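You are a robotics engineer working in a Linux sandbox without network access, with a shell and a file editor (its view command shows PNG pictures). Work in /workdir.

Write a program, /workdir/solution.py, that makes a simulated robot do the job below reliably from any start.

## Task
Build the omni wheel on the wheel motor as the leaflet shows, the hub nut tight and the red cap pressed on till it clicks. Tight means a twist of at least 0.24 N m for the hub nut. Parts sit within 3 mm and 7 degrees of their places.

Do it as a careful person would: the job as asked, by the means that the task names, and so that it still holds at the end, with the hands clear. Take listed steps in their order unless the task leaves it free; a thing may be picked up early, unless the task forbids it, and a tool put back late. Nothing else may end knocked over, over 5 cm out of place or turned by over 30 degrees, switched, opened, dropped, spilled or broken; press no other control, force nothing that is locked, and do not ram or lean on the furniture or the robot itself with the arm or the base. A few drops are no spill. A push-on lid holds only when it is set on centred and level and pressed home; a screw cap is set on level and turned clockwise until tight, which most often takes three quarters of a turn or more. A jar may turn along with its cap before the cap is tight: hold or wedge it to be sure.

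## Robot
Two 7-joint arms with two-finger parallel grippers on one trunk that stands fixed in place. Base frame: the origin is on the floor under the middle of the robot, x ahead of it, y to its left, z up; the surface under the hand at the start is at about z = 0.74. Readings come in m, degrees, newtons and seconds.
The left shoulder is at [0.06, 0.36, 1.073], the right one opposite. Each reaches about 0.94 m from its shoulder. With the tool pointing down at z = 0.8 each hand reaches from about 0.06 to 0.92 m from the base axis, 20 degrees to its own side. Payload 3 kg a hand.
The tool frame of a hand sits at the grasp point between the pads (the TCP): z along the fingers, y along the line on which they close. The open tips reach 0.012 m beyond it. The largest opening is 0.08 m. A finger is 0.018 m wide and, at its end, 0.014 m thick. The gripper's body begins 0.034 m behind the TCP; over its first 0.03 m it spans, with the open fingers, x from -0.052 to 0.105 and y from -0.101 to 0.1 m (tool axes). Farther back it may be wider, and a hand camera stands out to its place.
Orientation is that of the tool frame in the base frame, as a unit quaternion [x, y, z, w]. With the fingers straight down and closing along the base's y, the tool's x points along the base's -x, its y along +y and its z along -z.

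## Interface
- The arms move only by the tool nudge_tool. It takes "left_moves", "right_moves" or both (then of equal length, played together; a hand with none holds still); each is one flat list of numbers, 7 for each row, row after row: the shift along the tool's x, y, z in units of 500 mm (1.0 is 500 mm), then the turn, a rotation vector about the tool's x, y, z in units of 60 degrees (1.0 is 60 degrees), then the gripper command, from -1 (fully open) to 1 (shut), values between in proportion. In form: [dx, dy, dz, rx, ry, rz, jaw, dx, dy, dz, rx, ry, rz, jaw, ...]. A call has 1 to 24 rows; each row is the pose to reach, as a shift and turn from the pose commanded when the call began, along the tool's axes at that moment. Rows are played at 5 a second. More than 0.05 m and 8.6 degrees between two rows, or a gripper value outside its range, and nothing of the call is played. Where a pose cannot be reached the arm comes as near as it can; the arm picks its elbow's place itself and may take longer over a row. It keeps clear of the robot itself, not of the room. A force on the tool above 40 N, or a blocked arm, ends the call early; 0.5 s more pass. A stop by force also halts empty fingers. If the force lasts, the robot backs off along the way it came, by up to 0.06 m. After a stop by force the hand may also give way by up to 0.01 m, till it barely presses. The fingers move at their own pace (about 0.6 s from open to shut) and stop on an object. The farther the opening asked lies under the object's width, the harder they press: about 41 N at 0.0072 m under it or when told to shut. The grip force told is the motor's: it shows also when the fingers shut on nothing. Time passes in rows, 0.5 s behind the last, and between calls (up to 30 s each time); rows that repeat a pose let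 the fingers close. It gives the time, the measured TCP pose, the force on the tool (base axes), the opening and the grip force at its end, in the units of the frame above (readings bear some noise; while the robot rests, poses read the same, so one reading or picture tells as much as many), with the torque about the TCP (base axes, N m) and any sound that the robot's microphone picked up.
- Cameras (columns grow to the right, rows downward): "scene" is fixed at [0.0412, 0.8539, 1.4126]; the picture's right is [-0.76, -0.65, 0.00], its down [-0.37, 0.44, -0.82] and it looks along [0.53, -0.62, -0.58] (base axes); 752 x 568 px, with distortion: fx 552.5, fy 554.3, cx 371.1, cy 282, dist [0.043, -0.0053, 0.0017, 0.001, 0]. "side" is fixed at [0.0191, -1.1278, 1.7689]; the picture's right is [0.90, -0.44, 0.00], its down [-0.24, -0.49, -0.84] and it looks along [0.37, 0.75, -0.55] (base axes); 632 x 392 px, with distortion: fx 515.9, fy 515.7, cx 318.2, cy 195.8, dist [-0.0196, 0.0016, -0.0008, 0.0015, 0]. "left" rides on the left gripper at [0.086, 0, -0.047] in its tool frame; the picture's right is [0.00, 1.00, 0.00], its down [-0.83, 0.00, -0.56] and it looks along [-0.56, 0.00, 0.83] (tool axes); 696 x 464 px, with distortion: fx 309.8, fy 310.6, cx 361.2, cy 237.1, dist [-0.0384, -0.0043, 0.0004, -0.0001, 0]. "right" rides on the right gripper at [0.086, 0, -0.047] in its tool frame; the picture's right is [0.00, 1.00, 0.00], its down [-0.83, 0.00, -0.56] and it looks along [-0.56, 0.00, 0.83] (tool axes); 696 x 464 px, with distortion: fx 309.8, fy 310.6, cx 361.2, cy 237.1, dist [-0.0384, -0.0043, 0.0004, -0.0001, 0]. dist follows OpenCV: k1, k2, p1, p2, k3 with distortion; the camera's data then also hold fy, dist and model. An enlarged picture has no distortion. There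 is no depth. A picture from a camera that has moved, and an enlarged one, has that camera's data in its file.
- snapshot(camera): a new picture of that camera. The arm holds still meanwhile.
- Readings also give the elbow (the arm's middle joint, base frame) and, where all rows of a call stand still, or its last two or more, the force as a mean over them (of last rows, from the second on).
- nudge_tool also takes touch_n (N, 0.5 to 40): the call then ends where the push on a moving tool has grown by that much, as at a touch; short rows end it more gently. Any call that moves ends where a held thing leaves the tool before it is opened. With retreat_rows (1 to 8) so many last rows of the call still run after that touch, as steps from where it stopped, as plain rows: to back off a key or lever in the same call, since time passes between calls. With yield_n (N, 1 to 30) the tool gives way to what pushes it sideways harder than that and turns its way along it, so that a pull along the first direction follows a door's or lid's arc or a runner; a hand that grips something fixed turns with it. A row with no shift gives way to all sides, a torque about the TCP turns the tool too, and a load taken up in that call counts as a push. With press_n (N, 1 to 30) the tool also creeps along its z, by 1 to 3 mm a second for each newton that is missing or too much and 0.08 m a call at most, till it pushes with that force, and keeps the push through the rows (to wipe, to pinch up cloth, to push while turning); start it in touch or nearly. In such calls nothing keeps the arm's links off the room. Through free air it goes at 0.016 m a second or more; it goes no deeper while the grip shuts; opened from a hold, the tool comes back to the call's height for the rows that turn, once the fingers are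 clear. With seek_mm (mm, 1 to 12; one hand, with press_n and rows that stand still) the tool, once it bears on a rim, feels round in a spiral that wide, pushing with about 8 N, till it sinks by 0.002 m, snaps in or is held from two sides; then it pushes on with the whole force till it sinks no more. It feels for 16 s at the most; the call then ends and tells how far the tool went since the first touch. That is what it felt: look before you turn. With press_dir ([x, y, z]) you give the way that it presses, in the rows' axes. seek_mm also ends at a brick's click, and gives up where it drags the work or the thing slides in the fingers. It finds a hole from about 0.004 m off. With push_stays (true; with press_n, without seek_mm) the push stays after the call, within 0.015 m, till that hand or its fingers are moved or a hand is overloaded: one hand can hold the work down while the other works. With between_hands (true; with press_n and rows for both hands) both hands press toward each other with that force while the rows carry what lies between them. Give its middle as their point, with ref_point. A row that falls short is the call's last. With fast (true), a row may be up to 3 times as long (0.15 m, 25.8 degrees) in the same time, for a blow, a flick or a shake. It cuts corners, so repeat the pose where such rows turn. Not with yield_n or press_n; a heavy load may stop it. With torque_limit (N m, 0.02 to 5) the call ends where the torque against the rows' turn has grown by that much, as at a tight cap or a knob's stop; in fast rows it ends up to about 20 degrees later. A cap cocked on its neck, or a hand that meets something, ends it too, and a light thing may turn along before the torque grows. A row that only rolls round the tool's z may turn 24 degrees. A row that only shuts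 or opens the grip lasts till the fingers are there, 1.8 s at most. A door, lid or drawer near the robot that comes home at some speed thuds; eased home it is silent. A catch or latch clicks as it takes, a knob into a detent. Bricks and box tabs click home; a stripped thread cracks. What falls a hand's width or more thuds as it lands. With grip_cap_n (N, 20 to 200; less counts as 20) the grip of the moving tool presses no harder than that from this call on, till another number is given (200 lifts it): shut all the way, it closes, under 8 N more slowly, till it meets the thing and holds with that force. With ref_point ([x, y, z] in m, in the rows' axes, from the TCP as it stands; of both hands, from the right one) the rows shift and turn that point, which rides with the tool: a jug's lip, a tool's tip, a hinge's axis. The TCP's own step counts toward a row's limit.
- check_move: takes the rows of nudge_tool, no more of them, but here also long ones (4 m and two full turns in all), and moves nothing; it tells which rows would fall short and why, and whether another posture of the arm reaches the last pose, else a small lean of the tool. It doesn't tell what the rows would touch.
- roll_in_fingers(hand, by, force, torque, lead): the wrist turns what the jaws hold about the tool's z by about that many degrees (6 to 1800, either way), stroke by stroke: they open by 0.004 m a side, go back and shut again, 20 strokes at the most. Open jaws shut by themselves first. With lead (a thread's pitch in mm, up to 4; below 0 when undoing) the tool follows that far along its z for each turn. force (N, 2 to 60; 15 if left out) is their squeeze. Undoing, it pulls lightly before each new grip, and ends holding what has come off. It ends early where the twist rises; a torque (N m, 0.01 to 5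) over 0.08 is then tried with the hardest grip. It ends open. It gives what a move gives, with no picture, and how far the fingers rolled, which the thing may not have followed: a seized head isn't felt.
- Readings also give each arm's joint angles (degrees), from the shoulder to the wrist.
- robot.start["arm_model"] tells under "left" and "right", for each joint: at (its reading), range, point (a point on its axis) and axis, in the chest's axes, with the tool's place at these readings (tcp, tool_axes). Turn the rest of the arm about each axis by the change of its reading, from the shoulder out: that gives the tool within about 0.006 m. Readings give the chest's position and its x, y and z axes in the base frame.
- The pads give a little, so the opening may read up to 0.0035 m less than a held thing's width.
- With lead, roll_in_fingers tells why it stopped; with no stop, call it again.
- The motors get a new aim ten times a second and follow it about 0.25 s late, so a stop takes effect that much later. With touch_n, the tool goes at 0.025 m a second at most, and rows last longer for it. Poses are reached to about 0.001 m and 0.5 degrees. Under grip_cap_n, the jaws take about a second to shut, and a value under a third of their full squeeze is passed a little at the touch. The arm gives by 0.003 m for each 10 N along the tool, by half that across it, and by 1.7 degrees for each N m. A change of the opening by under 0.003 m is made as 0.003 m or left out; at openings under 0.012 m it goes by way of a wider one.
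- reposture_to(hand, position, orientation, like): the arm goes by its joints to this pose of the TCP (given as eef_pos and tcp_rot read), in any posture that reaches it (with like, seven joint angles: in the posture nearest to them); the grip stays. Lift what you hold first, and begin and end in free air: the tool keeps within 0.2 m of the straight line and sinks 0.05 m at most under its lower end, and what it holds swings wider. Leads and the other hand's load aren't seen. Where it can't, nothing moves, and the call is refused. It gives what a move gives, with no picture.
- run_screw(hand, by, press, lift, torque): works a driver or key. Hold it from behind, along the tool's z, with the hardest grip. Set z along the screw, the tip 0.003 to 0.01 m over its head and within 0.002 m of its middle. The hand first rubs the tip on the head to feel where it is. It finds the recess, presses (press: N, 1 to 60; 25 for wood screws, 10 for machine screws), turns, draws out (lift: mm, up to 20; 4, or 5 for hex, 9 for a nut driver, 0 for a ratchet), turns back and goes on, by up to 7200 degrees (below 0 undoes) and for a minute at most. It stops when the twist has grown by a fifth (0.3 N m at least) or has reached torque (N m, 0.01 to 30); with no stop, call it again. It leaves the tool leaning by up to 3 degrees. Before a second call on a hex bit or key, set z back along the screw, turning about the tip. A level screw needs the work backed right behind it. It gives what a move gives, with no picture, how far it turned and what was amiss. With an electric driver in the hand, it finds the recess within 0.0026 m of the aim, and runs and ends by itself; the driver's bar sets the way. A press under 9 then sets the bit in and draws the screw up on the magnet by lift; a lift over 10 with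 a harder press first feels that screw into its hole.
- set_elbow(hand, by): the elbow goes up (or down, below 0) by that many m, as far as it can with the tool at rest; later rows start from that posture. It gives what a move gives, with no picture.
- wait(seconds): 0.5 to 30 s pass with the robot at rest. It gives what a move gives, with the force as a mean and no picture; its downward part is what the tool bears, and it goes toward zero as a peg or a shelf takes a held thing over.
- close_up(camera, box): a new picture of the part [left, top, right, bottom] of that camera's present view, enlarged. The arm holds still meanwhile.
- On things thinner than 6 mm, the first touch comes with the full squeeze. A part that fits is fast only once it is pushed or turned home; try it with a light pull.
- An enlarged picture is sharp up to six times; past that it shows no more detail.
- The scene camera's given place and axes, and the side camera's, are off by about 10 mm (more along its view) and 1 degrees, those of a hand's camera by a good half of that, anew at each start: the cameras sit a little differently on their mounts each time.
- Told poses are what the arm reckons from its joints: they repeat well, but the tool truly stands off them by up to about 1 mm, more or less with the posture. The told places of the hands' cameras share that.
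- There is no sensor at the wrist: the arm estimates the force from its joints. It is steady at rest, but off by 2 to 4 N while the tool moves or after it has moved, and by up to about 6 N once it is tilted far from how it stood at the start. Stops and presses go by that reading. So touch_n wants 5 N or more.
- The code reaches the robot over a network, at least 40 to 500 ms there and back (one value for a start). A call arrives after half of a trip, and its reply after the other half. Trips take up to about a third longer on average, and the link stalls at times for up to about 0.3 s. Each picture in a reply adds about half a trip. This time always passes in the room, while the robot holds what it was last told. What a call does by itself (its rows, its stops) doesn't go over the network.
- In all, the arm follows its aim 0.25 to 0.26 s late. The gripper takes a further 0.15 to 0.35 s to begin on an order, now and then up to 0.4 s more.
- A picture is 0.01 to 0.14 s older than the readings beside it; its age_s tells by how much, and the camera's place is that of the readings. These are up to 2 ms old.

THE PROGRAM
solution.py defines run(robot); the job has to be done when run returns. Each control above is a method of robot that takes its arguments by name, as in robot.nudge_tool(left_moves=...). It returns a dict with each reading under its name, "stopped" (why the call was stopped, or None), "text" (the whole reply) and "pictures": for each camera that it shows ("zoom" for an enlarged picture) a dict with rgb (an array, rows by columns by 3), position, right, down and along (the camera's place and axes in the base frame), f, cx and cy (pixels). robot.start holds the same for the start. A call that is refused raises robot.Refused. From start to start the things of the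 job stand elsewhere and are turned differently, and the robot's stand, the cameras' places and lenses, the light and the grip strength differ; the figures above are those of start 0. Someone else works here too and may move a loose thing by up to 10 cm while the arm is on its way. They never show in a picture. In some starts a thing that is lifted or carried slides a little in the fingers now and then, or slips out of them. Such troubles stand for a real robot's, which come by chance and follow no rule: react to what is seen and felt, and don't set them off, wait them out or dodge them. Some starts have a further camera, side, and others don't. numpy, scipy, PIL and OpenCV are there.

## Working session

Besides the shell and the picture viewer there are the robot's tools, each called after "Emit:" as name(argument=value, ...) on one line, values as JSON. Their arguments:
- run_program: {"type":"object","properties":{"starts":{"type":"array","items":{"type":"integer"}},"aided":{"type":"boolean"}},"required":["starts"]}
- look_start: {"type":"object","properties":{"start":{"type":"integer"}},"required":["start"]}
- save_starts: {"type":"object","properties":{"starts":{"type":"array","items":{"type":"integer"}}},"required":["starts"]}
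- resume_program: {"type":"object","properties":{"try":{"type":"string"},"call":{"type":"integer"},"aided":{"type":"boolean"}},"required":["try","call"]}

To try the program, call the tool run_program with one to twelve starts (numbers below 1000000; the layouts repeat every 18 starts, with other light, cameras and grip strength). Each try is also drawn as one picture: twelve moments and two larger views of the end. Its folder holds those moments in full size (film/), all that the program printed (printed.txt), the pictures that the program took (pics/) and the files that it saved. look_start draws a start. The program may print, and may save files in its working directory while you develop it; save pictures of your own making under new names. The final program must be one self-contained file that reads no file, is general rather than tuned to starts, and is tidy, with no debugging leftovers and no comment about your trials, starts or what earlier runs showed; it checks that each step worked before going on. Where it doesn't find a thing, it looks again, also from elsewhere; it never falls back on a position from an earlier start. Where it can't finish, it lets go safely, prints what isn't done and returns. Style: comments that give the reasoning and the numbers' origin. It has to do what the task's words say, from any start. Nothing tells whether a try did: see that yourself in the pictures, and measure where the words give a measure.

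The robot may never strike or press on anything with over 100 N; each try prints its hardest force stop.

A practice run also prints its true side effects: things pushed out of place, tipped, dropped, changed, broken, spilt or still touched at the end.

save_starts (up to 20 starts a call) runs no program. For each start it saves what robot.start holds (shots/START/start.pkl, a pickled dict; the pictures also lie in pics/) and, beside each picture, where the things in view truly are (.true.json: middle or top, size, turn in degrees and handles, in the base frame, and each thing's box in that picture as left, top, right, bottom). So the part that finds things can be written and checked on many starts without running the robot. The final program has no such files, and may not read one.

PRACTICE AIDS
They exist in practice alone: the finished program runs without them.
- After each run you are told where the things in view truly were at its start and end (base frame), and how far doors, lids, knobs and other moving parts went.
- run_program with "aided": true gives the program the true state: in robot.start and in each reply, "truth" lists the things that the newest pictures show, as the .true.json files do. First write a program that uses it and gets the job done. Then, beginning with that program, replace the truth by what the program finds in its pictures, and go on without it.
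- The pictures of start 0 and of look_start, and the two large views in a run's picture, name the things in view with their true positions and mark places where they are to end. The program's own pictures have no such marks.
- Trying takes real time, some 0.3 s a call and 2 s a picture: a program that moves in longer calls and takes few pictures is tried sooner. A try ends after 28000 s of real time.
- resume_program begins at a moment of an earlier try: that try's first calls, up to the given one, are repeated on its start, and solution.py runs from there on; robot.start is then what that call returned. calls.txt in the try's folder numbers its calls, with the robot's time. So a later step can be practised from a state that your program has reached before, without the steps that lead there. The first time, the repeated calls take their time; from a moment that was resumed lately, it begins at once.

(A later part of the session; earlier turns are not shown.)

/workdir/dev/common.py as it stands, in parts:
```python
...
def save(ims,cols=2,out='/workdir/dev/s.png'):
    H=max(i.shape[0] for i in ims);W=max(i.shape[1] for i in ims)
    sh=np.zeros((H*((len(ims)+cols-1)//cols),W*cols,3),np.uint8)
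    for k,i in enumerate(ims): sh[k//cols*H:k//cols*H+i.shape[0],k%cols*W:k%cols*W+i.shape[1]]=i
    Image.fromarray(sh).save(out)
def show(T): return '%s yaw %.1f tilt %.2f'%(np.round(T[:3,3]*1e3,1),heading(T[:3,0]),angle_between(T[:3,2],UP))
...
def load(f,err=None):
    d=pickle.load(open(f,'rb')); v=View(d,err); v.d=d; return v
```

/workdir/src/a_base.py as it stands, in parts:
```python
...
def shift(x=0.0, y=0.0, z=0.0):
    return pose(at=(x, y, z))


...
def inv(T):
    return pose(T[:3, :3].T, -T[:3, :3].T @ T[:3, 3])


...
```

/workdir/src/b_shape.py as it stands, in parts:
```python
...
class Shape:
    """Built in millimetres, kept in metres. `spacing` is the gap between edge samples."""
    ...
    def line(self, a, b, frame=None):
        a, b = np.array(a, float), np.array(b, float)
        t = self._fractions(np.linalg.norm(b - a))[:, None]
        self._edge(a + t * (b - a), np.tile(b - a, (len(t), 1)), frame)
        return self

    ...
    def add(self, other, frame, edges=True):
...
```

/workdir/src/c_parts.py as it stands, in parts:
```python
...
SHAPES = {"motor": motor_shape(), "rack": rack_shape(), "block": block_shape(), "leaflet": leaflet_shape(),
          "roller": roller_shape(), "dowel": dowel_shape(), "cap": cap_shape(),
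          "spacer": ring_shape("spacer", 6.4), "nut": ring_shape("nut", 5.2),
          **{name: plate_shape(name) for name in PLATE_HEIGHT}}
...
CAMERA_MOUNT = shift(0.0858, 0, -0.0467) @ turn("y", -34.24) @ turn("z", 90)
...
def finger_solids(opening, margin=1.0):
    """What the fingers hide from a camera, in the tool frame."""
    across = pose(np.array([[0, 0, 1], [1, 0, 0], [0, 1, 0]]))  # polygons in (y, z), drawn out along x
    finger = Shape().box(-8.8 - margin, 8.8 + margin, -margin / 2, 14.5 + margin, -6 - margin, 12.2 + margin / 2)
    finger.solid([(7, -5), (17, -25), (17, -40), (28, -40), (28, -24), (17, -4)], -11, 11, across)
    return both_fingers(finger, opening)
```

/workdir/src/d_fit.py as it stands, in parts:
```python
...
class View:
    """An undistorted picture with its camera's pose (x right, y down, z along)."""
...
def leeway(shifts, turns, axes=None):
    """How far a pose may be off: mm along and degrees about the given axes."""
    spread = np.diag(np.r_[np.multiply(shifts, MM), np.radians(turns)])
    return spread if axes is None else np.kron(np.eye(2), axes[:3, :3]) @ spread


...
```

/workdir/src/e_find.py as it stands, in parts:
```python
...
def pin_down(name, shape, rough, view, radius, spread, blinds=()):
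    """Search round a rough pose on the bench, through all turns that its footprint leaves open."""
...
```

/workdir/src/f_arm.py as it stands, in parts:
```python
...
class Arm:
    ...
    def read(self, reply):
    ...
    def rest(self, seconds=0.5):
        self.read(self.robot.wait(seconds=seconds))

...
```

```bash
cd /workdir && cat src/f_arm.py dev/common.py dev/rec.py dev/main_cal.py dev/sheet.py
```

```text
# --------------------------------------------------------------------------
# The arms
# --------------------------------------------------------------------------

FINGERS_DOWN = turn("y", 180)  # the camera is then on the robot's side
WIDE_OPEN = 0.08
ROW_SHIFT, ROW_TURN = 0.04, 8.0  # a little under the 0.05 m and 8.6 degrees that a row may have
ROWS_A_CALL = 24
GIVE = np.array([0.15, 0.15, 0.3]) * MM  # of the arm, for each newton along the tool's axes


class Trouble(Exception):
    """A step did not go as planned; the text says what was seen or felt."""


def hand_pose(at, yaw=0.0, pitch=0.0, roll=0.0):
    """Fingers down and turned by yaw. A pitch over 0 leans the wrist away from the camera's side."""
    return shift(*at) @ turn("z", yaw) @ turn("x", roll) @ turn("y", pitch) @ FINGERS_DOWN


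def lean_and_yaw(T):
    """A tool pose as a lean (rotation vector) of a hand that points down with some yaw."""
    axis = np.cross(-UP, T[:3, 2])
    lean = unit(axis) * np.arctan2(np.linalg.norm(axis), -T[2, 2])
    return lean, heading(-Rotation.from_rotvec(-lean).apply(T[:3, 0].copy()))


class Joints:
    """An arm's kinematics, for many postures at once."""

    def __init__(self, model, chest):
        self.rest = np.radians(model["at"])
        self.low, self.high = np.radians(model["range"]).T
        self.points = carry(chest, model["point"])
        self.axes = unit(np.array(model["axis"]) @ chest[:3, :3].T)
        axes = Rotation.from_matrix(np.array(model["tool_axes"]).T).as_matrix()
        self.tool = chest @ pose(axes, model["tcp"])

    def forward(self, q):
        """Tool poses, Jacobians and the joints' places."""
        T = np.tile(np.eye(4), (len(q), 1, 1))
        points, axes = [], []
        for point, axis, angle in zip(self.points, self.axes, (q - self.rest).T):
            points.append(T[:, :3, :3] @ point + T[:, :3, 3])
            axes.append(T[:, :3, :3] @ axis)
            hinge = np.tile(np.eye(4), (len(q), 1, 1))
            hinge[:, :3, :3] = Rotation.from_rotvec(angle[:, None] * axis).as_matrix()
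            hinge[:, :3, 3] = point - hinge[:, :3, :3] @ point
            T = T @ hinge
        T, points, axes = T @ self.tool, np.stack(points, 1), np.stack(axes, 1)
        jacobian = np.concatenate([np.cross(axes, T[:, None, :3, 3] - points), axes], 2)
        return T, jacobian.transpose(0, 2, 1), points

    def follow(self, q, paths):
        """Track paths (way, step, 4, 4) by least joint motion, as the arm roughly does.

        Gives each way's strain: 0 is easy, and it grows near a joint's end, near a
        stretched or lined-up posture, and steeply where a pose is missed."""
        q, strain = np.tile(q, (len(paths), 1)), np.zeros(len(paths))
        weights = np.array([1, 1, 1, 0.3, 0.3, 0.3])  # a radian counts like 0.3 m
        for goal in paths.transpose(1, 0, 2, 3):
            for _ in range(4):
                T, jacobian, _ = self.forward(q)
                twist = Rotation.from_matrix(goal[:, :3, :3] @ T[:, :3, :3].transpose(0, 2, 1)).as_rotvec()
                miss = np.c_[goal[:, :3, 3] - T[:, :3, 3], twist] * weights
                room = np.degrees(np.minimum(q - self.low, self.high - q))
                jacobian = jacobian * weights[:, None]
                eased = jacobian.transpose(0, 2, 1) * np.clip(room / 25, 0.1, 1)[:, :, None]
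                step = eased @ np.linalg.solve(jacobian @ eased + 1e-4 * np.eye(6), miss[:, :, None])
                q = np.clip(q + step[:, :, 0].clip(-0.3, 0.3), self.low, self.high)
            agility = np.linalg.svd(jacobian, compute_uv=False)[:, -1]
            strain = np.maximum(strain, (np.clip(1 - room / 20, 0, 1) ** 2).sum(1)
                                + np.clip(1 - agility / 0.09, 0, 1) ** 2 + np.linalg.norm(miss, axis=1) / 0.004)
        return strain


class Arm:
    """One arm: its last readings, and the pose it was told, from which a call's rows count."""

    def __init__(self, robot, side):
        self.robot, self.side = robot, side
        self.outward = 1 if side == "left" else -1
        chest = pose(np.array(robot.start["chest axes"]).T, robot.start["chest position"])
        self.joints = Joints(robot.start["arm_model"][side], chest)
        self.shoulder = self.joints.points[0]
        self.read(robot.start)
        self.aim, self.jaw = self.tool, self.opening
        self.mount_error = np.eye(4)  # of the camera, against its told pose
        self.bench_hue = None

    def read(self, reply):
        def value(name):
            return np.array(reply[f"{self.side}_{name}"], float)

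        self.tool = pose(Rotation.from_quat(value("tcp_rot")).as_matrix(), value("eef_pos"))
        self.force, self.moment = value("contact_force"), value("moment")
        self.opening, self.squeeze = float(value("opening")), float(value("gripper_force"))
        self.angles = np.radians(value("joint angles"))
        self.text = reply["text"]

    def bearing(self, point):
        return heading(np.asarray(point) - self.shoulder)

    def wound_yaw(self, T):
        """Lean and yaw, the yaw within the one turn that the wrist's last joint covers."""
        lean, yaw = lean_and_yaw(T)
        middle = self.bearing(T[:3, 3] - 0.2 * T[:3, 2]) - 45 * self.outward
        return lean, middle + wrapped(yaw - middle)

    def between(self, A, B, fractions):
        """Poses on the straight way from A to B, turning the way round that the wrist allows."""
        (lean_a, yaw_a), (lean_b, yaw_b) = self.wound_yaw(A), self.wound_yaw(B)
        t = np.asarray(fractions)[:, None]
        poses = np.tile(np.eye(4), (len(t), 1, 1))
        yaws = Rotation.from_rotvec(np.radians(yaw_a + t * (yaw_b - yaw_a)) * UP)
        poses[:, :3, :3] = (Rotation.from_rotvec(lean_a + t * (lean_b - lean_a)) * yaws).as_matrix()
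        poses = poses @ FINGERS_DOWN
        poses[:, :3, 3] = A[:3, 3] + t * (B[:3, 3] - A[:3, 3])
        return poses

    def rows_between(self, A, B, step=ROW_SHIFT):
        (lean_a, yaw_a), (lean_b, yaw_b) = self.wound_yaw(A), self.wound_yaw(B)
        tip, spin = np.degrees(np.linalg.norm(lean_b - lean_a)), abs(yaw_b - yaw_a)
        count = int(max(apart(A, B)[0] / step, np.hypot(tip, spin + 0.4 * tip) / ROW_TURN)) + 1
        return list(self.between(A, B, np.arange(1, count + 1) / count))

    def strain(self, routes):
        """The strain of each route (a list of poses, all equally long) from where the arm is."""
        steps = np.arange(1, 13) / 12
        return self.joints.follow(self.angles, np.array([
            np.concatenate([self.between(A, B, steps) for A, B in zip([self.tool, *route], route)])
            for route in routes]))

    def moves(self, poses, jaws):
        rows = []
        for T, jaw in zip(poses, jaws):
            step = step_between(np.eye(4), inv(self.aim) @ T)
            rows += [*(step[:3] / 0.5), *(np.degrees(step[3:]) / 60), np.clip(1 - 2 * jaw / WIDE_OPEN, -1, 1)]
        return {f"{self.side}_moves": [float(number) for number in rows]}

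    def reaches(self, route):
        """The robot's own verdict on a route."""
        each = ROWS_A_CALL // len(route)
        poses = [T for A, B in zip([self.aim, *route], route)
                 for T in self.between(A, B, np.arange(1, each + 1) / each)]
        return "fall short" not in self.robot.check_move(**self.moves(poses, [self.jaw] * len(poses)))["text"]

    def play(self, poses, jaws=None, **options):
        """Play rows, in as many calls as it takes. Gives why the robot stopped, or None."""
        jaws = [self.jaw] * len(poses) if jaws is None else jaws
        for first in range(0, len(poses), ROWS_A_CALL):
            rows = slice(first, first + ROWS_A_CALL)
            reply = self.robot.nudge_tool(**self.moves(poses[rows], jaws[rows]), **options)
            self.read(reply)
            self.aim, self.jaw = poses[rows][-1], jaws[rows][-1]
            distance, angle = apart(self.aim, self.tool)
            slack = 2 * MM + GIVE[2] * np.linalg.norm(self.force)
            if reply["stopped"] or "press_n" in options or distance > slack or angle > 1.5:
                self.aim = self.tool
                return reply["stopped"] or (None if "press_n" in options else "the arm fell short")
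            if np.linalg.norm(self.force) < 6:  # in free air the readings correct the reckoned aim bit by bit
                self.aim = nudged(self.aim, 0.3 * step_between(self.aim, self.tool))
        return None

    def go(self, *route, jaw=None, step=ROW_SHIFT):
        """Through free air, from pose to pose."""
        self.jaw = self.jaw if jaw is None else jaw
        stopped = self.play([T for A, B in zip([self.aim, *route], route) for T in self.rows_between(A, B, step)])
        if stopped:
            raise Trouble(f"the {self.side} arm stopped on its way: {stopped}")

    def set_jaw(self, opening, **options):
        self.play([self.aim] * 2, [opening] * 2, **options)

    def rest(self, seconds=0.5):
        self.read(self.robot.wait(seconds=seconds))

    def camera_at(self, T):
        return T @ CAMERA_MOUNT @ self.mount_error

    def looking_at(self, point, distance, yaw, pitch=0.0, roll=0.0):
        """The tool pose that has the point in the middle of the picture."""
        T = hand_pose((0, 0, 0), yaw, pitch, roll)
        return shift(*(point - carry(self.camera_at(T), [0, 0, distance]))) @ T

    def picture(self, points=None):
        """A picture from this hand: the whole view, or the part round the points, enlarged."""
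        if points is None:
            picture = self.robot.snapshot(camera=self.side)["pictures"][self.side]
        else:
            lens = self.robot.start["pictures"][self.side]
            size = np.array(lens["rgb"].shape[1::-1])
            local = carry(inv(self.camera_at(self.tool)), points)
            flat = (local[:, :2] / local[:, 2:].clip(0.01)).clip(-1.5, 1.5)
            flat *= 1 + lens["dist"][0] * (flat ** 2).sum(1, keepdims=True)
            pixels = (flat * lens["f"] + [lens["cx"], lens["cy"]]).clip(0, size)
            half = size * np.clip((np.ptp(pixels, axis=0) / size).max(), 1 / 6, 0.98) / 2  # sharp up to six times
            middle = ((pixels.min(0) + pixels.max(0)) / 2).clip(half, size - half)
            box = [int(edge) for edge in (*(middle - half), *(middle + half))]
            picture = self.robot.close_up(camera=self.side, box=box)["pictures"]["zoom"]
        view = View(picture, self.mount_error)
        view.tool = view.told @ inv(CAMERA_MOUNT)
        view.blinds = [(finger_solids(self.opening), view.tool)]
        return view


def ball(centre, radius):
    """A few points that span a ball, to say what a picture should show."""
    return np.asarray(centre) + radius * np.r_[np.eye(3), -np.eye(3)]
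import sys,pickle,glob,os,time,json
for f in sorted(glob.glob('/workdir/src/*.py')):
    exec(compile(open(f).read(),f,'exec'))
from PIL import Image
np.set_printoptions(suppress=True,linewidth=170,precision=4)
def draw(view,items,blinds=(),scale=1,col=((0,255,0),(255,255,0),(0,255,255),(255,0,255))):
    im=cv2.resize(view.rgb,None,fx=scale,fy=scale,interpolation=cv2.INTER_CUBIC)
    im=np.ascontiguousarray((255*(im/255.)**0.7).astype(np.uint8))
    for k,(sh,T) in enumerate(items):
        pts,px,n,sc=visible_edges(sh,T,view,list(blinds)+[it for j,it in enumerate(items) if j!=k])
        for p in (px+0.5)*scale-0.5: cv2.circle(im,tuple(np.rint(p*16).astype(int).tolist()),12,col[k%len(col)],-1,cv2.LINE_AA,4)
    return im
def save(ims,cols=2,out='/workdir/dev/s.png'):
    H=max(i.shape[0] for i in ims);W=max(i.shape[1] for i in ims)
    sh=np.zeros((H*((len(ims)+cols-1)//cols),W*cols,3),np.uint8)
    for k,i in enumerate(ims): sh[k//cols*H:k//cols*H+i.shape[0],k%cols*W:k%cols*W+i.shape[1]]=i
    Image.fromarray(sh).save(out)
def show(T): return '%s yaw %.1f tilt %.2f'%(np.round(T[:3,3]*1e3,1),heading(T[:3,0]),angle_between(T[:3,2],UP))
def param_fit(make,P,items,spread,free=None,sizes=(2,1.5,1,0.7,0.5,0.4,0.3,0.3),sig=2.0):
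    """items: list of [view,T,blinds]; common pose correction + per view correction."""
    names=free or list(P); P=dict(P); n=len(names); m=len(items)
    tot=np.zeros(n+6+6*m); pv=leeway([.5]*3,[.05]*3)
    for size in sizes:
        sh=make(P); alt=[make({**P,k:P[k]+1e-4}) for k in names]
        A=[];O=[];W=[];S=[]
        for i,(v,T,bl) in enumerate(items):
            eye=carry(inv(T),v.eye); p0=sh.edges_from(eye)[0]; seen=v.sees(carry(T,p0),[*bl,(sh,T)])
            pts,pull,off,w,sc=edge_equations(sh,T,v,bl,size*MM)
            r=np.zeros((len(pts),len(tot)))
            for k,a in enumerate(alt):
                r[:,k]=(((a.edges_from(eye)[0]-p0)[seen]@T[:3,:3].T)*pull).sum(1)/1e-4*sig
            J=np.c_[pull,np.cross(pts-T[:3,3],pull)]
            r[:,n:n+6]=J@spread; r[:,n+6+6*i:n+12+6*i]=J@pv
            A.append(r);O.append(off);W.append(w);S.append(sc)
        A,O,W,S=map(np.concatenate,(A,O,W,S))
        st=robust_solve(A,O,W,np.maximum(0.5*size*MM*S,0.5),tot); tot+=st
        for k,nm in enumerate(names): P[nm]+=st[k]*sig
        for i,it in enumerate(items): it[1]=nudged(it[1],spread@st[n:n+6]+pv@st[n+6+6*i:n+12+6*i])
    print({k:round(float(P[k]),2) for k in names})
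    sh=make(P)
    for v,T,bl in items: print('  ',show(T),'%.2f'%edge_support(sh,T,[v],bl))
    return P
def load(f,err=None):
    d=pickle.load(open(f,'rb')); v=View(d,err); v.d=d; return v

# ---- practice recorder (not part of the final program)
import pickle as _pk, time as _tm, traceback as _tb
class _Rec:
    def __init__(s, robot):
        s._r=robot; s.start=robot.start; s.Refused=robot.Refused; s.log=[('start',{},s._strip(robot.start))]; s.n=0; s.real={}
    def _strip(s,r):
        r=dict(r); r['pictures']={c:{k:v for k,v in p.items() if k!='rgb'} for c,p in r['pictures'].items()}; return r
    def __getattr__(s,name):
        f=getattr(s._r,name)
        def call(**kw):
            s.n+=1; t=_tm.time()
            try: r=f(**kw)
            except s.Refused as e:
                s.log.append((name,kw,str(e))); raise
            a=s.real.setdefault(name,[0,0]); a[0]+=1; a[1]=round(a[1]+_tm.time()-t,1)
            s.log.append((name,kw,s._strip(r))); return r
        return call
_run=run
def run(robot):
    global REC
    REC=_Rec(robot); t=_tm.time()
    try: _run(REC)
    finally:
        _pk.dump(REC.log,open('log.pkl','wb')); print('real %.0f'%(_tm.time()-t),REC.real)
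def run(robot):
    import pickle
    arms=[Arm(robot,s) for s in ('left','right')]
    meta=[]
    def pic(A,tag,pts=None):
        v=A.picture(pts); meta.append(dict(n=robot.n,tag=tag,side=A.side,tool=A.tool,opening=A.opening,q=A.angles)); return v
    best={}
    for A in arms: A.go(hand_pose((0.36,0.55*A.outward,1.1),20*A.outward))
    for A in arms:
        A.go(hand_pose((0.42,0.08+0.24*A.outward,1.15),0,8))
        v=pic(A,'survey'); v.blinds=[(finger_solids(.08,8),v.tool)]
        hues=hue_picture(v)-bench_hue(v,.74)
        for name in FOOTPRINTS:
            for m,T in candidates(name,v,hues,.74): best.setdefault(name,[]).append((m,T))
        A.go(hand_pose((0.36,0.55*A.outward,1.1),20*A.outward))
    best={k:max(c,key=lambda x:x[0])[1] for k,c in best.items()}
    M=best['motor'][:3,3]
    for A in arms:
        b=A.bearing(M)
        for k,(yaw,pitch) in enumerate([(0,-10),(-55,0),(0,20),(55,0)]):
            opts=[A.looking_at(M+[0,0,.06],d,b+yaw*f,pitch-dp) for d,f,dp in [(.27,1,0),(.27,1,12),(.3,.7,20),(.33,.5,25)]]
            st=A.strain([[T] for T in opts]); T=opts[int(np.argmin(st+.1*np.arange(4)))]
            print(A.side,st.round(2),A.reaches([T]))
            A.go(T); A.rest(); print(np.degrees(A.angles).round(), (step_between(T,A.tool)[:3]*1e3).round(1))
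            pic(A,'motor',np.r_[ball(M,.085)[[0,1,3,4]],ball(M+[0,0,.138],.015)])
            if k in (1,2): pic(A,'fingers',carry(A.tool,[[0,-.062,0],[0,.062,0]]))
            if k==2:
                A.set_jaw(.022); A.rest(); pic(A,'fingers',carry(A.tool,[[0,-.035,0],[0,.035,0]])); A.set_jaw(.08)
        if A.side=='left':
            for name in ('nut','cap'):
                X=best[name][:3,3]+[0,0,.008]
                for pitch in (0,):
                    T=A.looking_at(X,.3,A.bearing(X),pitch)
                    if A.strain([[T]])[0]<.5: A.go(T); pic(A,name,ball(X,.03))
        A.go(hand_pose((0.36,0.55*A.outward,1.1),20*A.outward)); print(np.degrees(A.angles).round())
        r=robot.set_elbow(hand=A.side,by=0.1); A.read(r); print(np.degrees(A.angles).round(), r['text'][-200:] if A.side=='left' else '')
    pickle.dump((meta,best),open('meta.pkl','wb'))
import sys
from PIL import Image, ImageDraw
def sheet(files,out,cols=2,size=None):
    ims=[Image.open(f).convert('RGB') for f in files]
    W,H=size or (max(i.size[0] for i in ims),max(i.size[1] for i in ims))
    rows=(len(ims)+cols-1)//cols
    sh=Image.new('RGB',(W*cols,H*rows))
    for i,im in enumerate(ims):
        if size: im=im.resize(size)
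        ImageDraw.Draw(im).text((3,3),files[i].split('/')[-1],fill=(255,255,0))
        sh.paste(im,((i%cols)*W,(i//cols)*H))
    sh.save(out)
if __name__=='__main__':
    cols=int(sys.argv[1]); size=None
    a=sys.argv[2:]
    if 'x' in a[0] and a[0][0].isdigit(): size=tuple(map(int,a[0].split('x'))); a=a[1:]
    sheet(a,'/workdir/dev/s.png',cols,size)
```

View /workdir/start0/pics/000_scene.png

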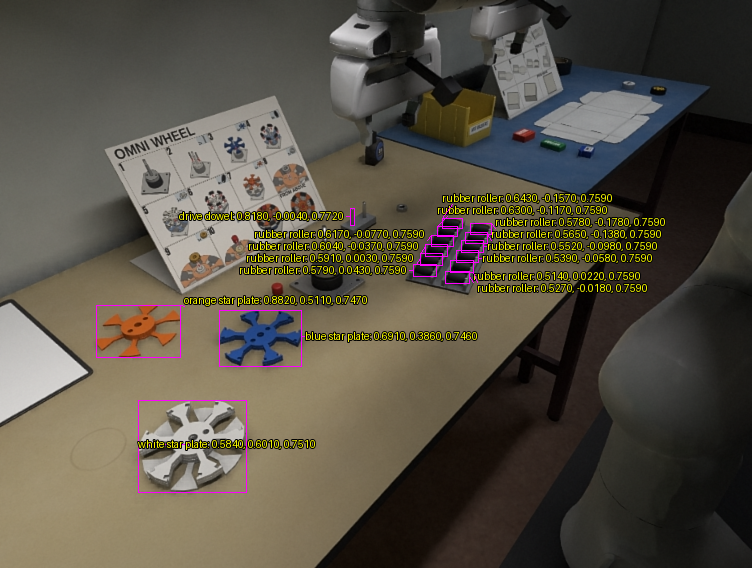

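```bash
cd /workdir && ls runs/005_start0 runs/005_start0/pics && cat runs/005_start0/printed.txt && cat runs/005_start0/calls.txt | head -60; cat runs/005_start0/pics/015_zoom.json
```

```text
runs/005_start0:
calls.txt
film
film.png
log.pkl
meta.pkl
pics
printed.txt
solution.py

runs/005_start0/pics:
000_left.json
000_left.png
000_right.json
000_right.png
000_scene.json
000_scene.png
000_side.json
000_side.png
005_left.json
005_left.png
009_right.json
009_right.png
015_zoom.json
015_zoom.png
020_zoom.json
020_zoom.png
021_zoom.json
021_zoom.png
026_zoom.json
026_zoom.png
027_zoom.json
027_zoom.png
030_zoom.json
030_zoom.png
036_zoom.json
036_zoom.png
039_zoom.json
039_zoom.png
041_zoom.json
041_zoom.png
049_zoom.json
049_zoom.png
054_zoom.json
054_zoom.png
055_zoom.json
055_zoom.png
059_zoom.json
059_zoom.png
060_zoom.json
060_zoom.png
064_zoom.json
064_zoom.png
070_zoom.json
070_zoom.png
left [0.   0.2  1.01 0.91] True
[ 14.  10.   0. 126.  -0.  34.   0.] [-0.2  0.3 -0.5]
left [0.   0.   0.   0.02] True
[  4.  22.   5. 103.  -2.  55. -58.] [-0.3  1.3 -0.2]
left [0.05 0.   0.   0.  ] True
[15. 43. -2. 65.  1. 92. -1.] [-0.6  0.3 -0.6]
left [0.02 0.01 0.   0.02] True
[ 27.  22.  -9. 102.   4.  56.  57.] [ 0.8 -0.5  0.2]
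[ -9. -38. -21. 148. -13.  69.  -0.]
[-17. -37. -13. 148.  -8.  68.  -5.] nt angles: [-6.0, -39.3, -22.7, 147.9, -15.1, 69.8, 1.3]
right_elbow: [-0.084, -0.377, 1.366]
chest position: [-0.0, -0.0, 1.073]
chest axes: [[1.0, 0.0, 0.0], [0.0, 1.0, 0.0001], [0.0, -0.0001, 1.0]]
right [0.   0.   0.14 0.42] True
[35. 40.  6. 79. -5. 51.  3.] [ 1.3 -0.4  1.5]
right [32.71  0.22  0.    0.  ] True
[ 56.  36.  -8.  88. -14.  44.  58.] [ 0.2 -0.4  0. ]
right [40.82 39.84  0.21  0.  ] True
[36. 35.  5. 78. -3. 63.  2.] [-0.2 -0.5 -0. ]
right [23.73  0.22  0.    0.  ] True
[ 16.  37.  18.  88.   6.  44. -53.] [-0.2  0.5 -0.4]
[-25. -36.  -6. 148.  -4.  68.  -9.]
[-25. -36.  -6. 148.  -4.  68.  -9.] 
real 57 {'nudge_tool': [22, 28.1], 'snapshot': [2, 1.8], 'check_move': [8, 1.8], 'wait': [10, 6.2], 'close_up': [16, 14.0], 'set_elbow': [2, 2.0]}
1 2.6 s nudge_tool
2 6.5 s nudge_tool
3 8.7 s nudge_tool
4 8.8 s snapshot
5 12.3 s nudge_tool
6 15.8 s nudge_tool
7 15.9 s snapshot
8 20.5 s nudge_tool
9 20.7 s check_move
10 23.8 s nudge_tool
11 25.0 s wait
12 25.1 s close_up
13 25.4 s check_move
14 27.7 s nudge_tool
15 28.9 s wait
16 29.1 s close_up
17 29.4 s close_up
18 29.7 s check_move
19 32.1 s nudge_tool
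20 33.3 s wait
21 33.5 s close_up
22 33.7 s close_up
23 35.3 s nudge_tool
24 36.5 s wait
25 36.6 s close_up
26 38.2 s nudge_tool
27 38.4 s check_move
28 40.9 s nudge_tool
29 42.0 s wait
30 42.2 s close_up
31 44.8 s nudge_tool
32 45.0 s close_up
33 46.8 s nudge_tool
34 46.9 s close_up
35 50.8 s nudge_tool
36 52.0 s set_elbow
37 52.2 s check_move
38 57.4 s nudge_tool
39 58.6 s wait
40 58.8 s close_up
41 59.1 s check_move
42 61.7 s nudge_tool
43 62.9 s wait
44 63.1 s close_up
45 63.3 s close_up
46 63.6 s check_move
47 65.5 s nudge_tool
48 66.6 s wait
49 66.8 s close_up
50 67.0 s close_up
51 69.0 s nudge_tool
52 70.2 s wait
53 70.3 s close_up
54 72.3 s nudge_tool
55 72.5 s check_move
56 75.1 s nudge_tool
57 76.3 s wait
58 76.5 s close_up
59 81.6 s nudge_tool
60 82.6 s set_elbow
{"position": [0.5373, 0.239, 0.993], "right": [0.245, 0.9695, -0.0013], "down": [0.6942, -0.1745, 0.6982], "along": [0.6768, -0.1721, -0.7159], "f": 637.7, "cx": 341.8, "cy": 253.5, "age_s": 0.023}
```

```bash
cd /workdir && R=runs/005_start0/pics && python3 dev/sheet.py 3 520x347 $R/015_zoom.png $R/020_zoom.png $R/026_zoom.png $R/027_zoom.png $R/030_zoom.png $R/039_zoom.png $R/041_zoom.png runs/005_start1/pics/039_zoom.png runs/005_start1/pics/041_zoom.png; ls runs/005_start1/pics | grep png | tr '\n' ' '
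```

```text
000_left.png 000_right.png 000_scene.png 000_side.png 005_left.png 009_right.png 015_zoom.png 020_zoom.png 021_zoom.png 026_zoom.png 027_zoom.png 030_zoom.png 036_zoom.png 038_zoom.png 041_zoom.png 049_zoom.png 053_zoom.png 054_zoom.png 059_zoom.png 060_zoom.png 063_zoom.png 069_zoom.png Traceback (most recent call last):
  File "/workdir/dev/sheet.py", line 17, in <module>
    sheet(a,'/workdir/dev/s.png',cols,size)
    ~~~~~^^^^^^^^^^^^^^^^^^^^^^^^^^^^^^^^^^
  File "/workdir/dev/sheet.py", line 4, in sheet
    ims=[Image.open(f).convert('RGB') for f in files]
         ~~~~~~~~~~^^^
    fp = builtins.open(filename, "rb")
FileNotFoundError: [Errno 2] No such file or directory: 'runs/005_start1/pics/039_zoom.png'
```

View /workdir/dev/s.png

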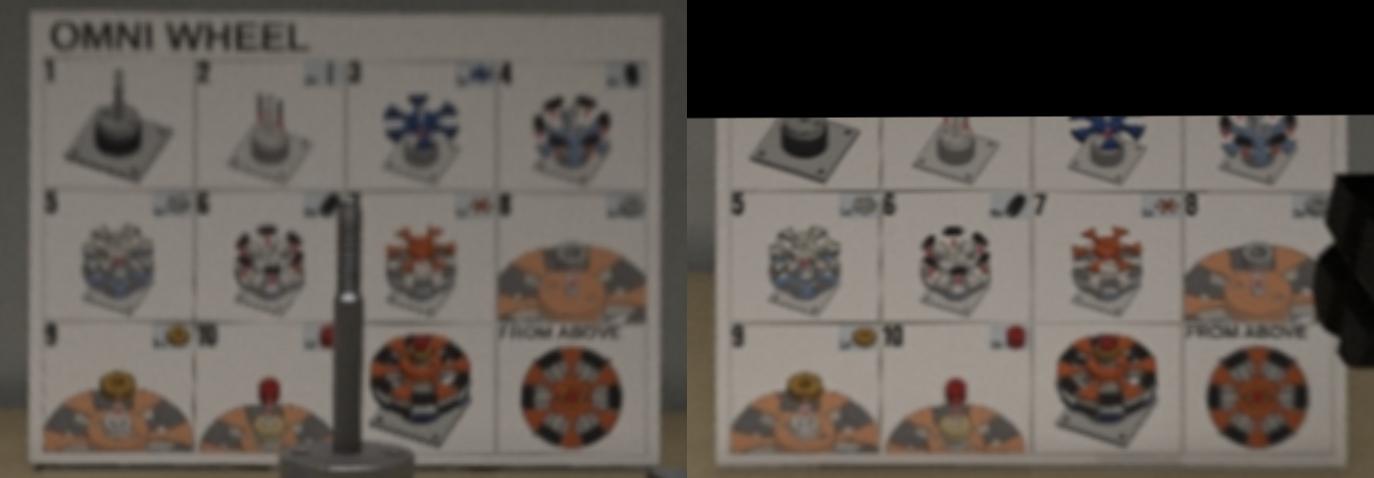

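```bash
cd /workdir && cat >> dev/common.py <<'EOF'
def load_run(d):
    """log with rgb put back in"""
    log=pickle.load(open(d+'/log.pkl','rb'))
    files=sorted(glob.glob(d+'/pics/*.png'),key=lambda f:int(os.path.basename(f).split('_')[0]))
    first=[f for f in files if os.path.basename(f).startswith('000_')]; rest=[f for f in files if f not in first]
    for c,p in log[0][2]['pictures'].items(): p['file']=d+'/pics/000_%s.png'%c
    k=0
    for name,kw,r in log[1:]:
        if isinstance(r,dict):
            for c,p in r['pictures'].items():
                p['file']=rest[k] if k<len(rest) else None; k+=1
    return log
def with_rgb(p): return {**p,'rgb':np.array(Image.open(p['file']).convert('RGB'))}
EOF
cat > dev/t.py <<'EOF'
exec(open('/workdir/dev/common.py').read())
ims=[]
for s in (0,1,2,3,13,15):
    d='/workdir/runs/005_start%d'%s; log=load_run(d); meta,best=pickle.load(open(d+'/meta.pkl','rb'))
    for m in meta:
        if m['tag'] in('nut','cap'):
            p=with_rgb(list(log[m['n']][2]['pictures'].values())[0]); ims.append(cv2.resize((255*(p['rgb']/255.)**.7).astype(np.uint8),(464,310)))
save(ims,4)
EOF
python3 dev/t.py
```

```text
(no output)
```

View /workdir/dev/s.png

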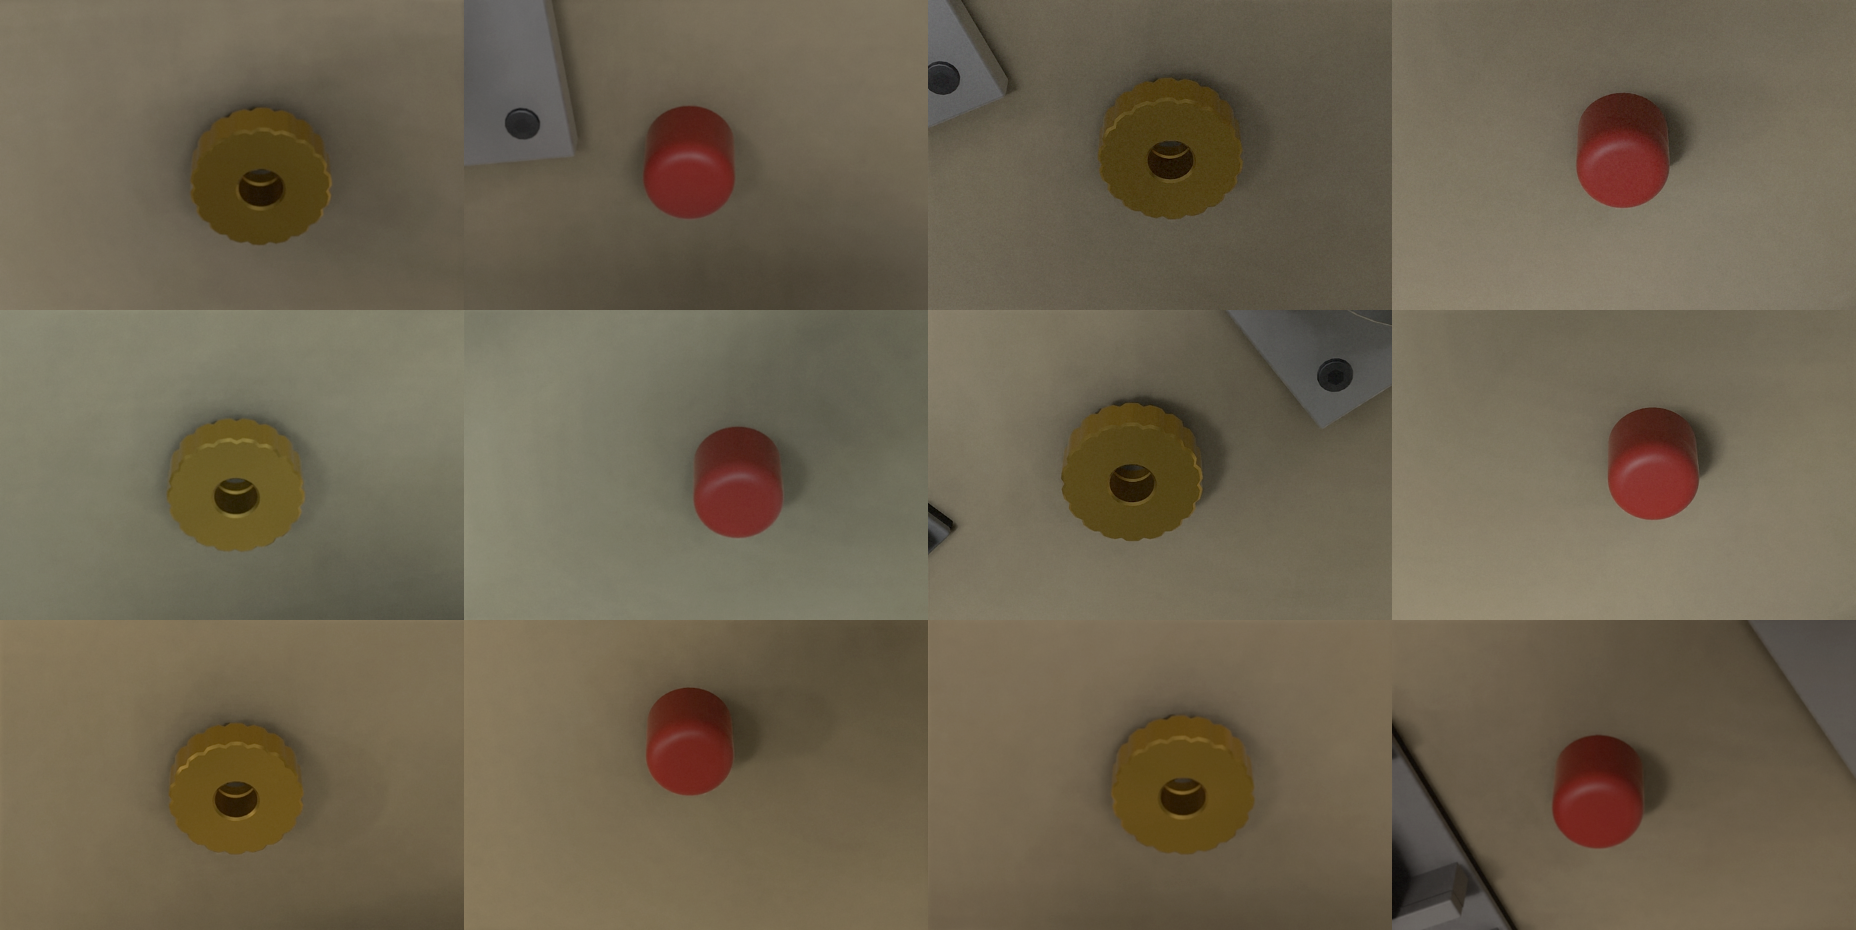

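```bash
cd /workdir && cat > dev/cal.py <<'EOF'
exec(open('/workdir/dev/common.py').read())
FP=dict(tx=7.5,tz=11.2,px=8.7,py=9.5,oy=14.3,rx=-7.7,rz=-5.5,d1=15.5,d2=26.3,i1=8.4,i2=18,f1=8.3,f2=18)
def finger_edges(P):
    s=Shape(0.8)
    for sy in (1,):
        s.line((P['tx'],1,P['tz']),(P['tx'],13,P['tz']))
        s.line((P['px'],P['py'],-4),(P['px'],P['py'],9))
        s.line((P['px'],P['oy'],-4),(P['px'],P['oy'],9))
        s.line((P['rx'],1,P['rz']),(P['rx'],7,P['rz']))
        s.line((8.7,P['d1'],-5.2),(10.4,P['d2'],-24))
        s.line((8.7,P['i1'],-5.2),(10.4,P['i2'],-24))
        s.line((-8.7,P['f1'],-5.5),(-10.4,P['f2'],-24))
    return s
def fingers(P,op):
    f=finger_edges(P); m=np.diag([1.,-1,1,1])
    return Shape().add(f,shift(y=op/2)).add(f,m@shift(y=op/2))
def get(s):
    d='/workdir/runs/005_start%d'%s; log=load_run(d); meta,best=pickle.load(open(d+'/meta.pkl','rb'))
    for m in meta:
        v=View(with_rgb(list(log[m['n']][2]['pictures'].values())[0])); v.tool=v.told@inv(CAMERA_MOUNT); m['v']=v
        if m['tag']!='fingers': v.blinds=[(finger_solids(m['opening'],8),v.tool)]
    return meta,best
if __name__=='__main__':
    out={}
    ims=[]
    for s in (0,1,2,3,13,15):
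        meta,best=get(s)
        for m in meta:
            if m['tag']=='motor':
                t=time.time()
                T,sup=pin_down('motor',SHAPES['motor'],best['motor'],m['v'],.03,leeway([20,20,10],[1,1,10]))
                m['T']=T; print(s,m['side'],show(T),'%.2f'%sup,'%.1fs'%(time.time()-t))
                out[s,m['n']]=T
    pickle.dump(out,open('/workdir/dev/cal_T.pkl','wb'))
EOF
python3 dev/cal.py
```

```text
0 left [720.7 189.1 740.5] yaw 89.6 tilt 0.64 0.89 0.3s
0 left [718.6 184.6 738.9] yaw 89.5 tilt 0.51 0.90 0.3s
0 left [721.3 189.6 736.1] yaw 89.4 tilt 0.44 0.90 0.3s
0 left [719.  194.1 738.8] yaw 89.5 tilt 0.43 0.82 0.3s
0 right [718.  192.  739.5] yaw 90.0 tilt 0.19 0.84 0.3s
0 right [718.7 188.9 740.4] yaw 90.0 tilt 0.24 0.82 0.3s
0 right [717.9 192.1 739.1] yaw 90.0 tilt 0.18 0.84 0.3s
0 right [715.7 193.4 739.9] yaw 90.0 tilt 0.22 0.81 0.3s
1 left [615.9 -11.5 742.4] yaw 89.7 tilt 0.43 0.92 0.3s
1 left [614.2 -12.1 741.5] yaw 89.8 tilt 0.35 0.84 0.3s
1 left [617.5 -12.4 740.3] yaw 89.9 tilt 0.40 0.83 0.3s
1 left [618.   -9.9 741.8] yaw 89.7 tilt 0.48 0.91 0.3s
1 right [621.5  -0.3 738.5] yaw 90.5 tilt 0.79 0.85 0.3s
1 right [627.5 -10.4 736.4] yaw 90.5 tilt 0.94 0.87 0.3s
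1 right [620.1  -0.9 732. ] yaw 90.2 tilt 0.88 0.89 0.3s
1 right [609.7   0.7 736.1] yaw 90.4 tilt 0.74 0.84 0.3s
2 left [669.  139.3 737. ] yaw 89.7 tilt 0.21 0.91 0.3s
2 left [667.1 136.5 735.5] yaw 89.7 tilt 0.14 0.89 0.3s
2 left [667.9 139.6 733.8] yaw 89.7 tilt 0.08 0.90 0.3s
2 left [667.9 142.2 736.1] yaw 89.7 tilt 0.10 0.83 0.3s
2 right [672.5 142.1 733.6] yaw 90.0 tilt 0.88 0.85 0.2s
2 right [669.9 136.2 732.2] yaw 90.1 tilt 0.74 0.92 0.2s
2 right [671.9 141.5 732.2] yaw 90.1 tilt 0.85 0.85 0.3s
2 right [668.4 146.4 731.6] yaw 90.2 tilt 0.96 0.84 0.2s
3 left [569.2  41.1 737.3] yaw 90.7 tilt 0.57 0.89 0.3s
3 left [567.9  37.3 736. ] yaw 90.7 tilt 0.39 0.84 0.3s
3 left [568.6  41.5 734.6] yaw 90.7 tilt 0.46 0.89 0.3s
3 left [566.6  44.7 736.4] yaw 90.7 tilt 0.48 0.92 0.3s
3 right [569.5  40.4 732.7] yaw 90.6 tilt 0.50 0.88 0.3s
3 right [568.1  37.1 731.5] yaw 90.5 tilt 0.44 0.93 0.3s
3 right [566.7  38.3 729.4] yaw 90.5 tilt 0.48 0.89 0.3s
3 right [566.8  42.3 731.2] yaw 90.5 tilt 0.55 0.83 0.3s
13 left [569.4  80.7 726.6] yaw 90.0 tilt 0.75 0.83 0.3s
13 left [560.2  83.1 724.6] yaw 90.1 tilt 0.63 0.90 0.3s
13 left [563.1  84.4 723. ] yaw 90.4 tilt 0.66 0.88 0.3s
13 left [573.   86.5 725. ] yaw 90.1 tilt 0.81 0.87 0.3s
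13 right [572.1  90.3 742.4] yaw 89.6 tilt 0.69 0.90 0.3s
13 right [570.2  84.6 741.1] yaw 89.7 tilt 0.72 0.96 0.3s
13 right [573.6  91.3 737.7] yaw 90.0 tilt 0.74 0.86 0.3s
13 right [569.4  96.4 740.3] yaw 89.7 tilt 0.77 0.82 0.3s
15 left [608.9  89.  740.5] yaw 89.5 tilt 0.31 0.83 0.3s
15 left [611.8  93.6 740.3] yaw 89.5 tilt 0.43 0.89 0.2s
15 left [610.8  88.5 741. ] yaw 89.5 tilt 0.40 0.88 0.3s
15 left [612.6  84.5 740.6] yaw 89.5 tilt 0.41 0.85 0.2s
15 right [607.9  91.8 741.3] yaw 90.3 tilt 0.36 0.85 0.2s
15 right [614.3  96.2 741.9] yaw 90.3 tilt 0.07 0.91 0.2s
15 right [608.7  92.7 741.4] yaw 90.3 tilt 0.29 0.78 0.2s
15 right [608.1  85.3 740.5] yaw 90.4 tilt 0.43 0.83 0.2s
```

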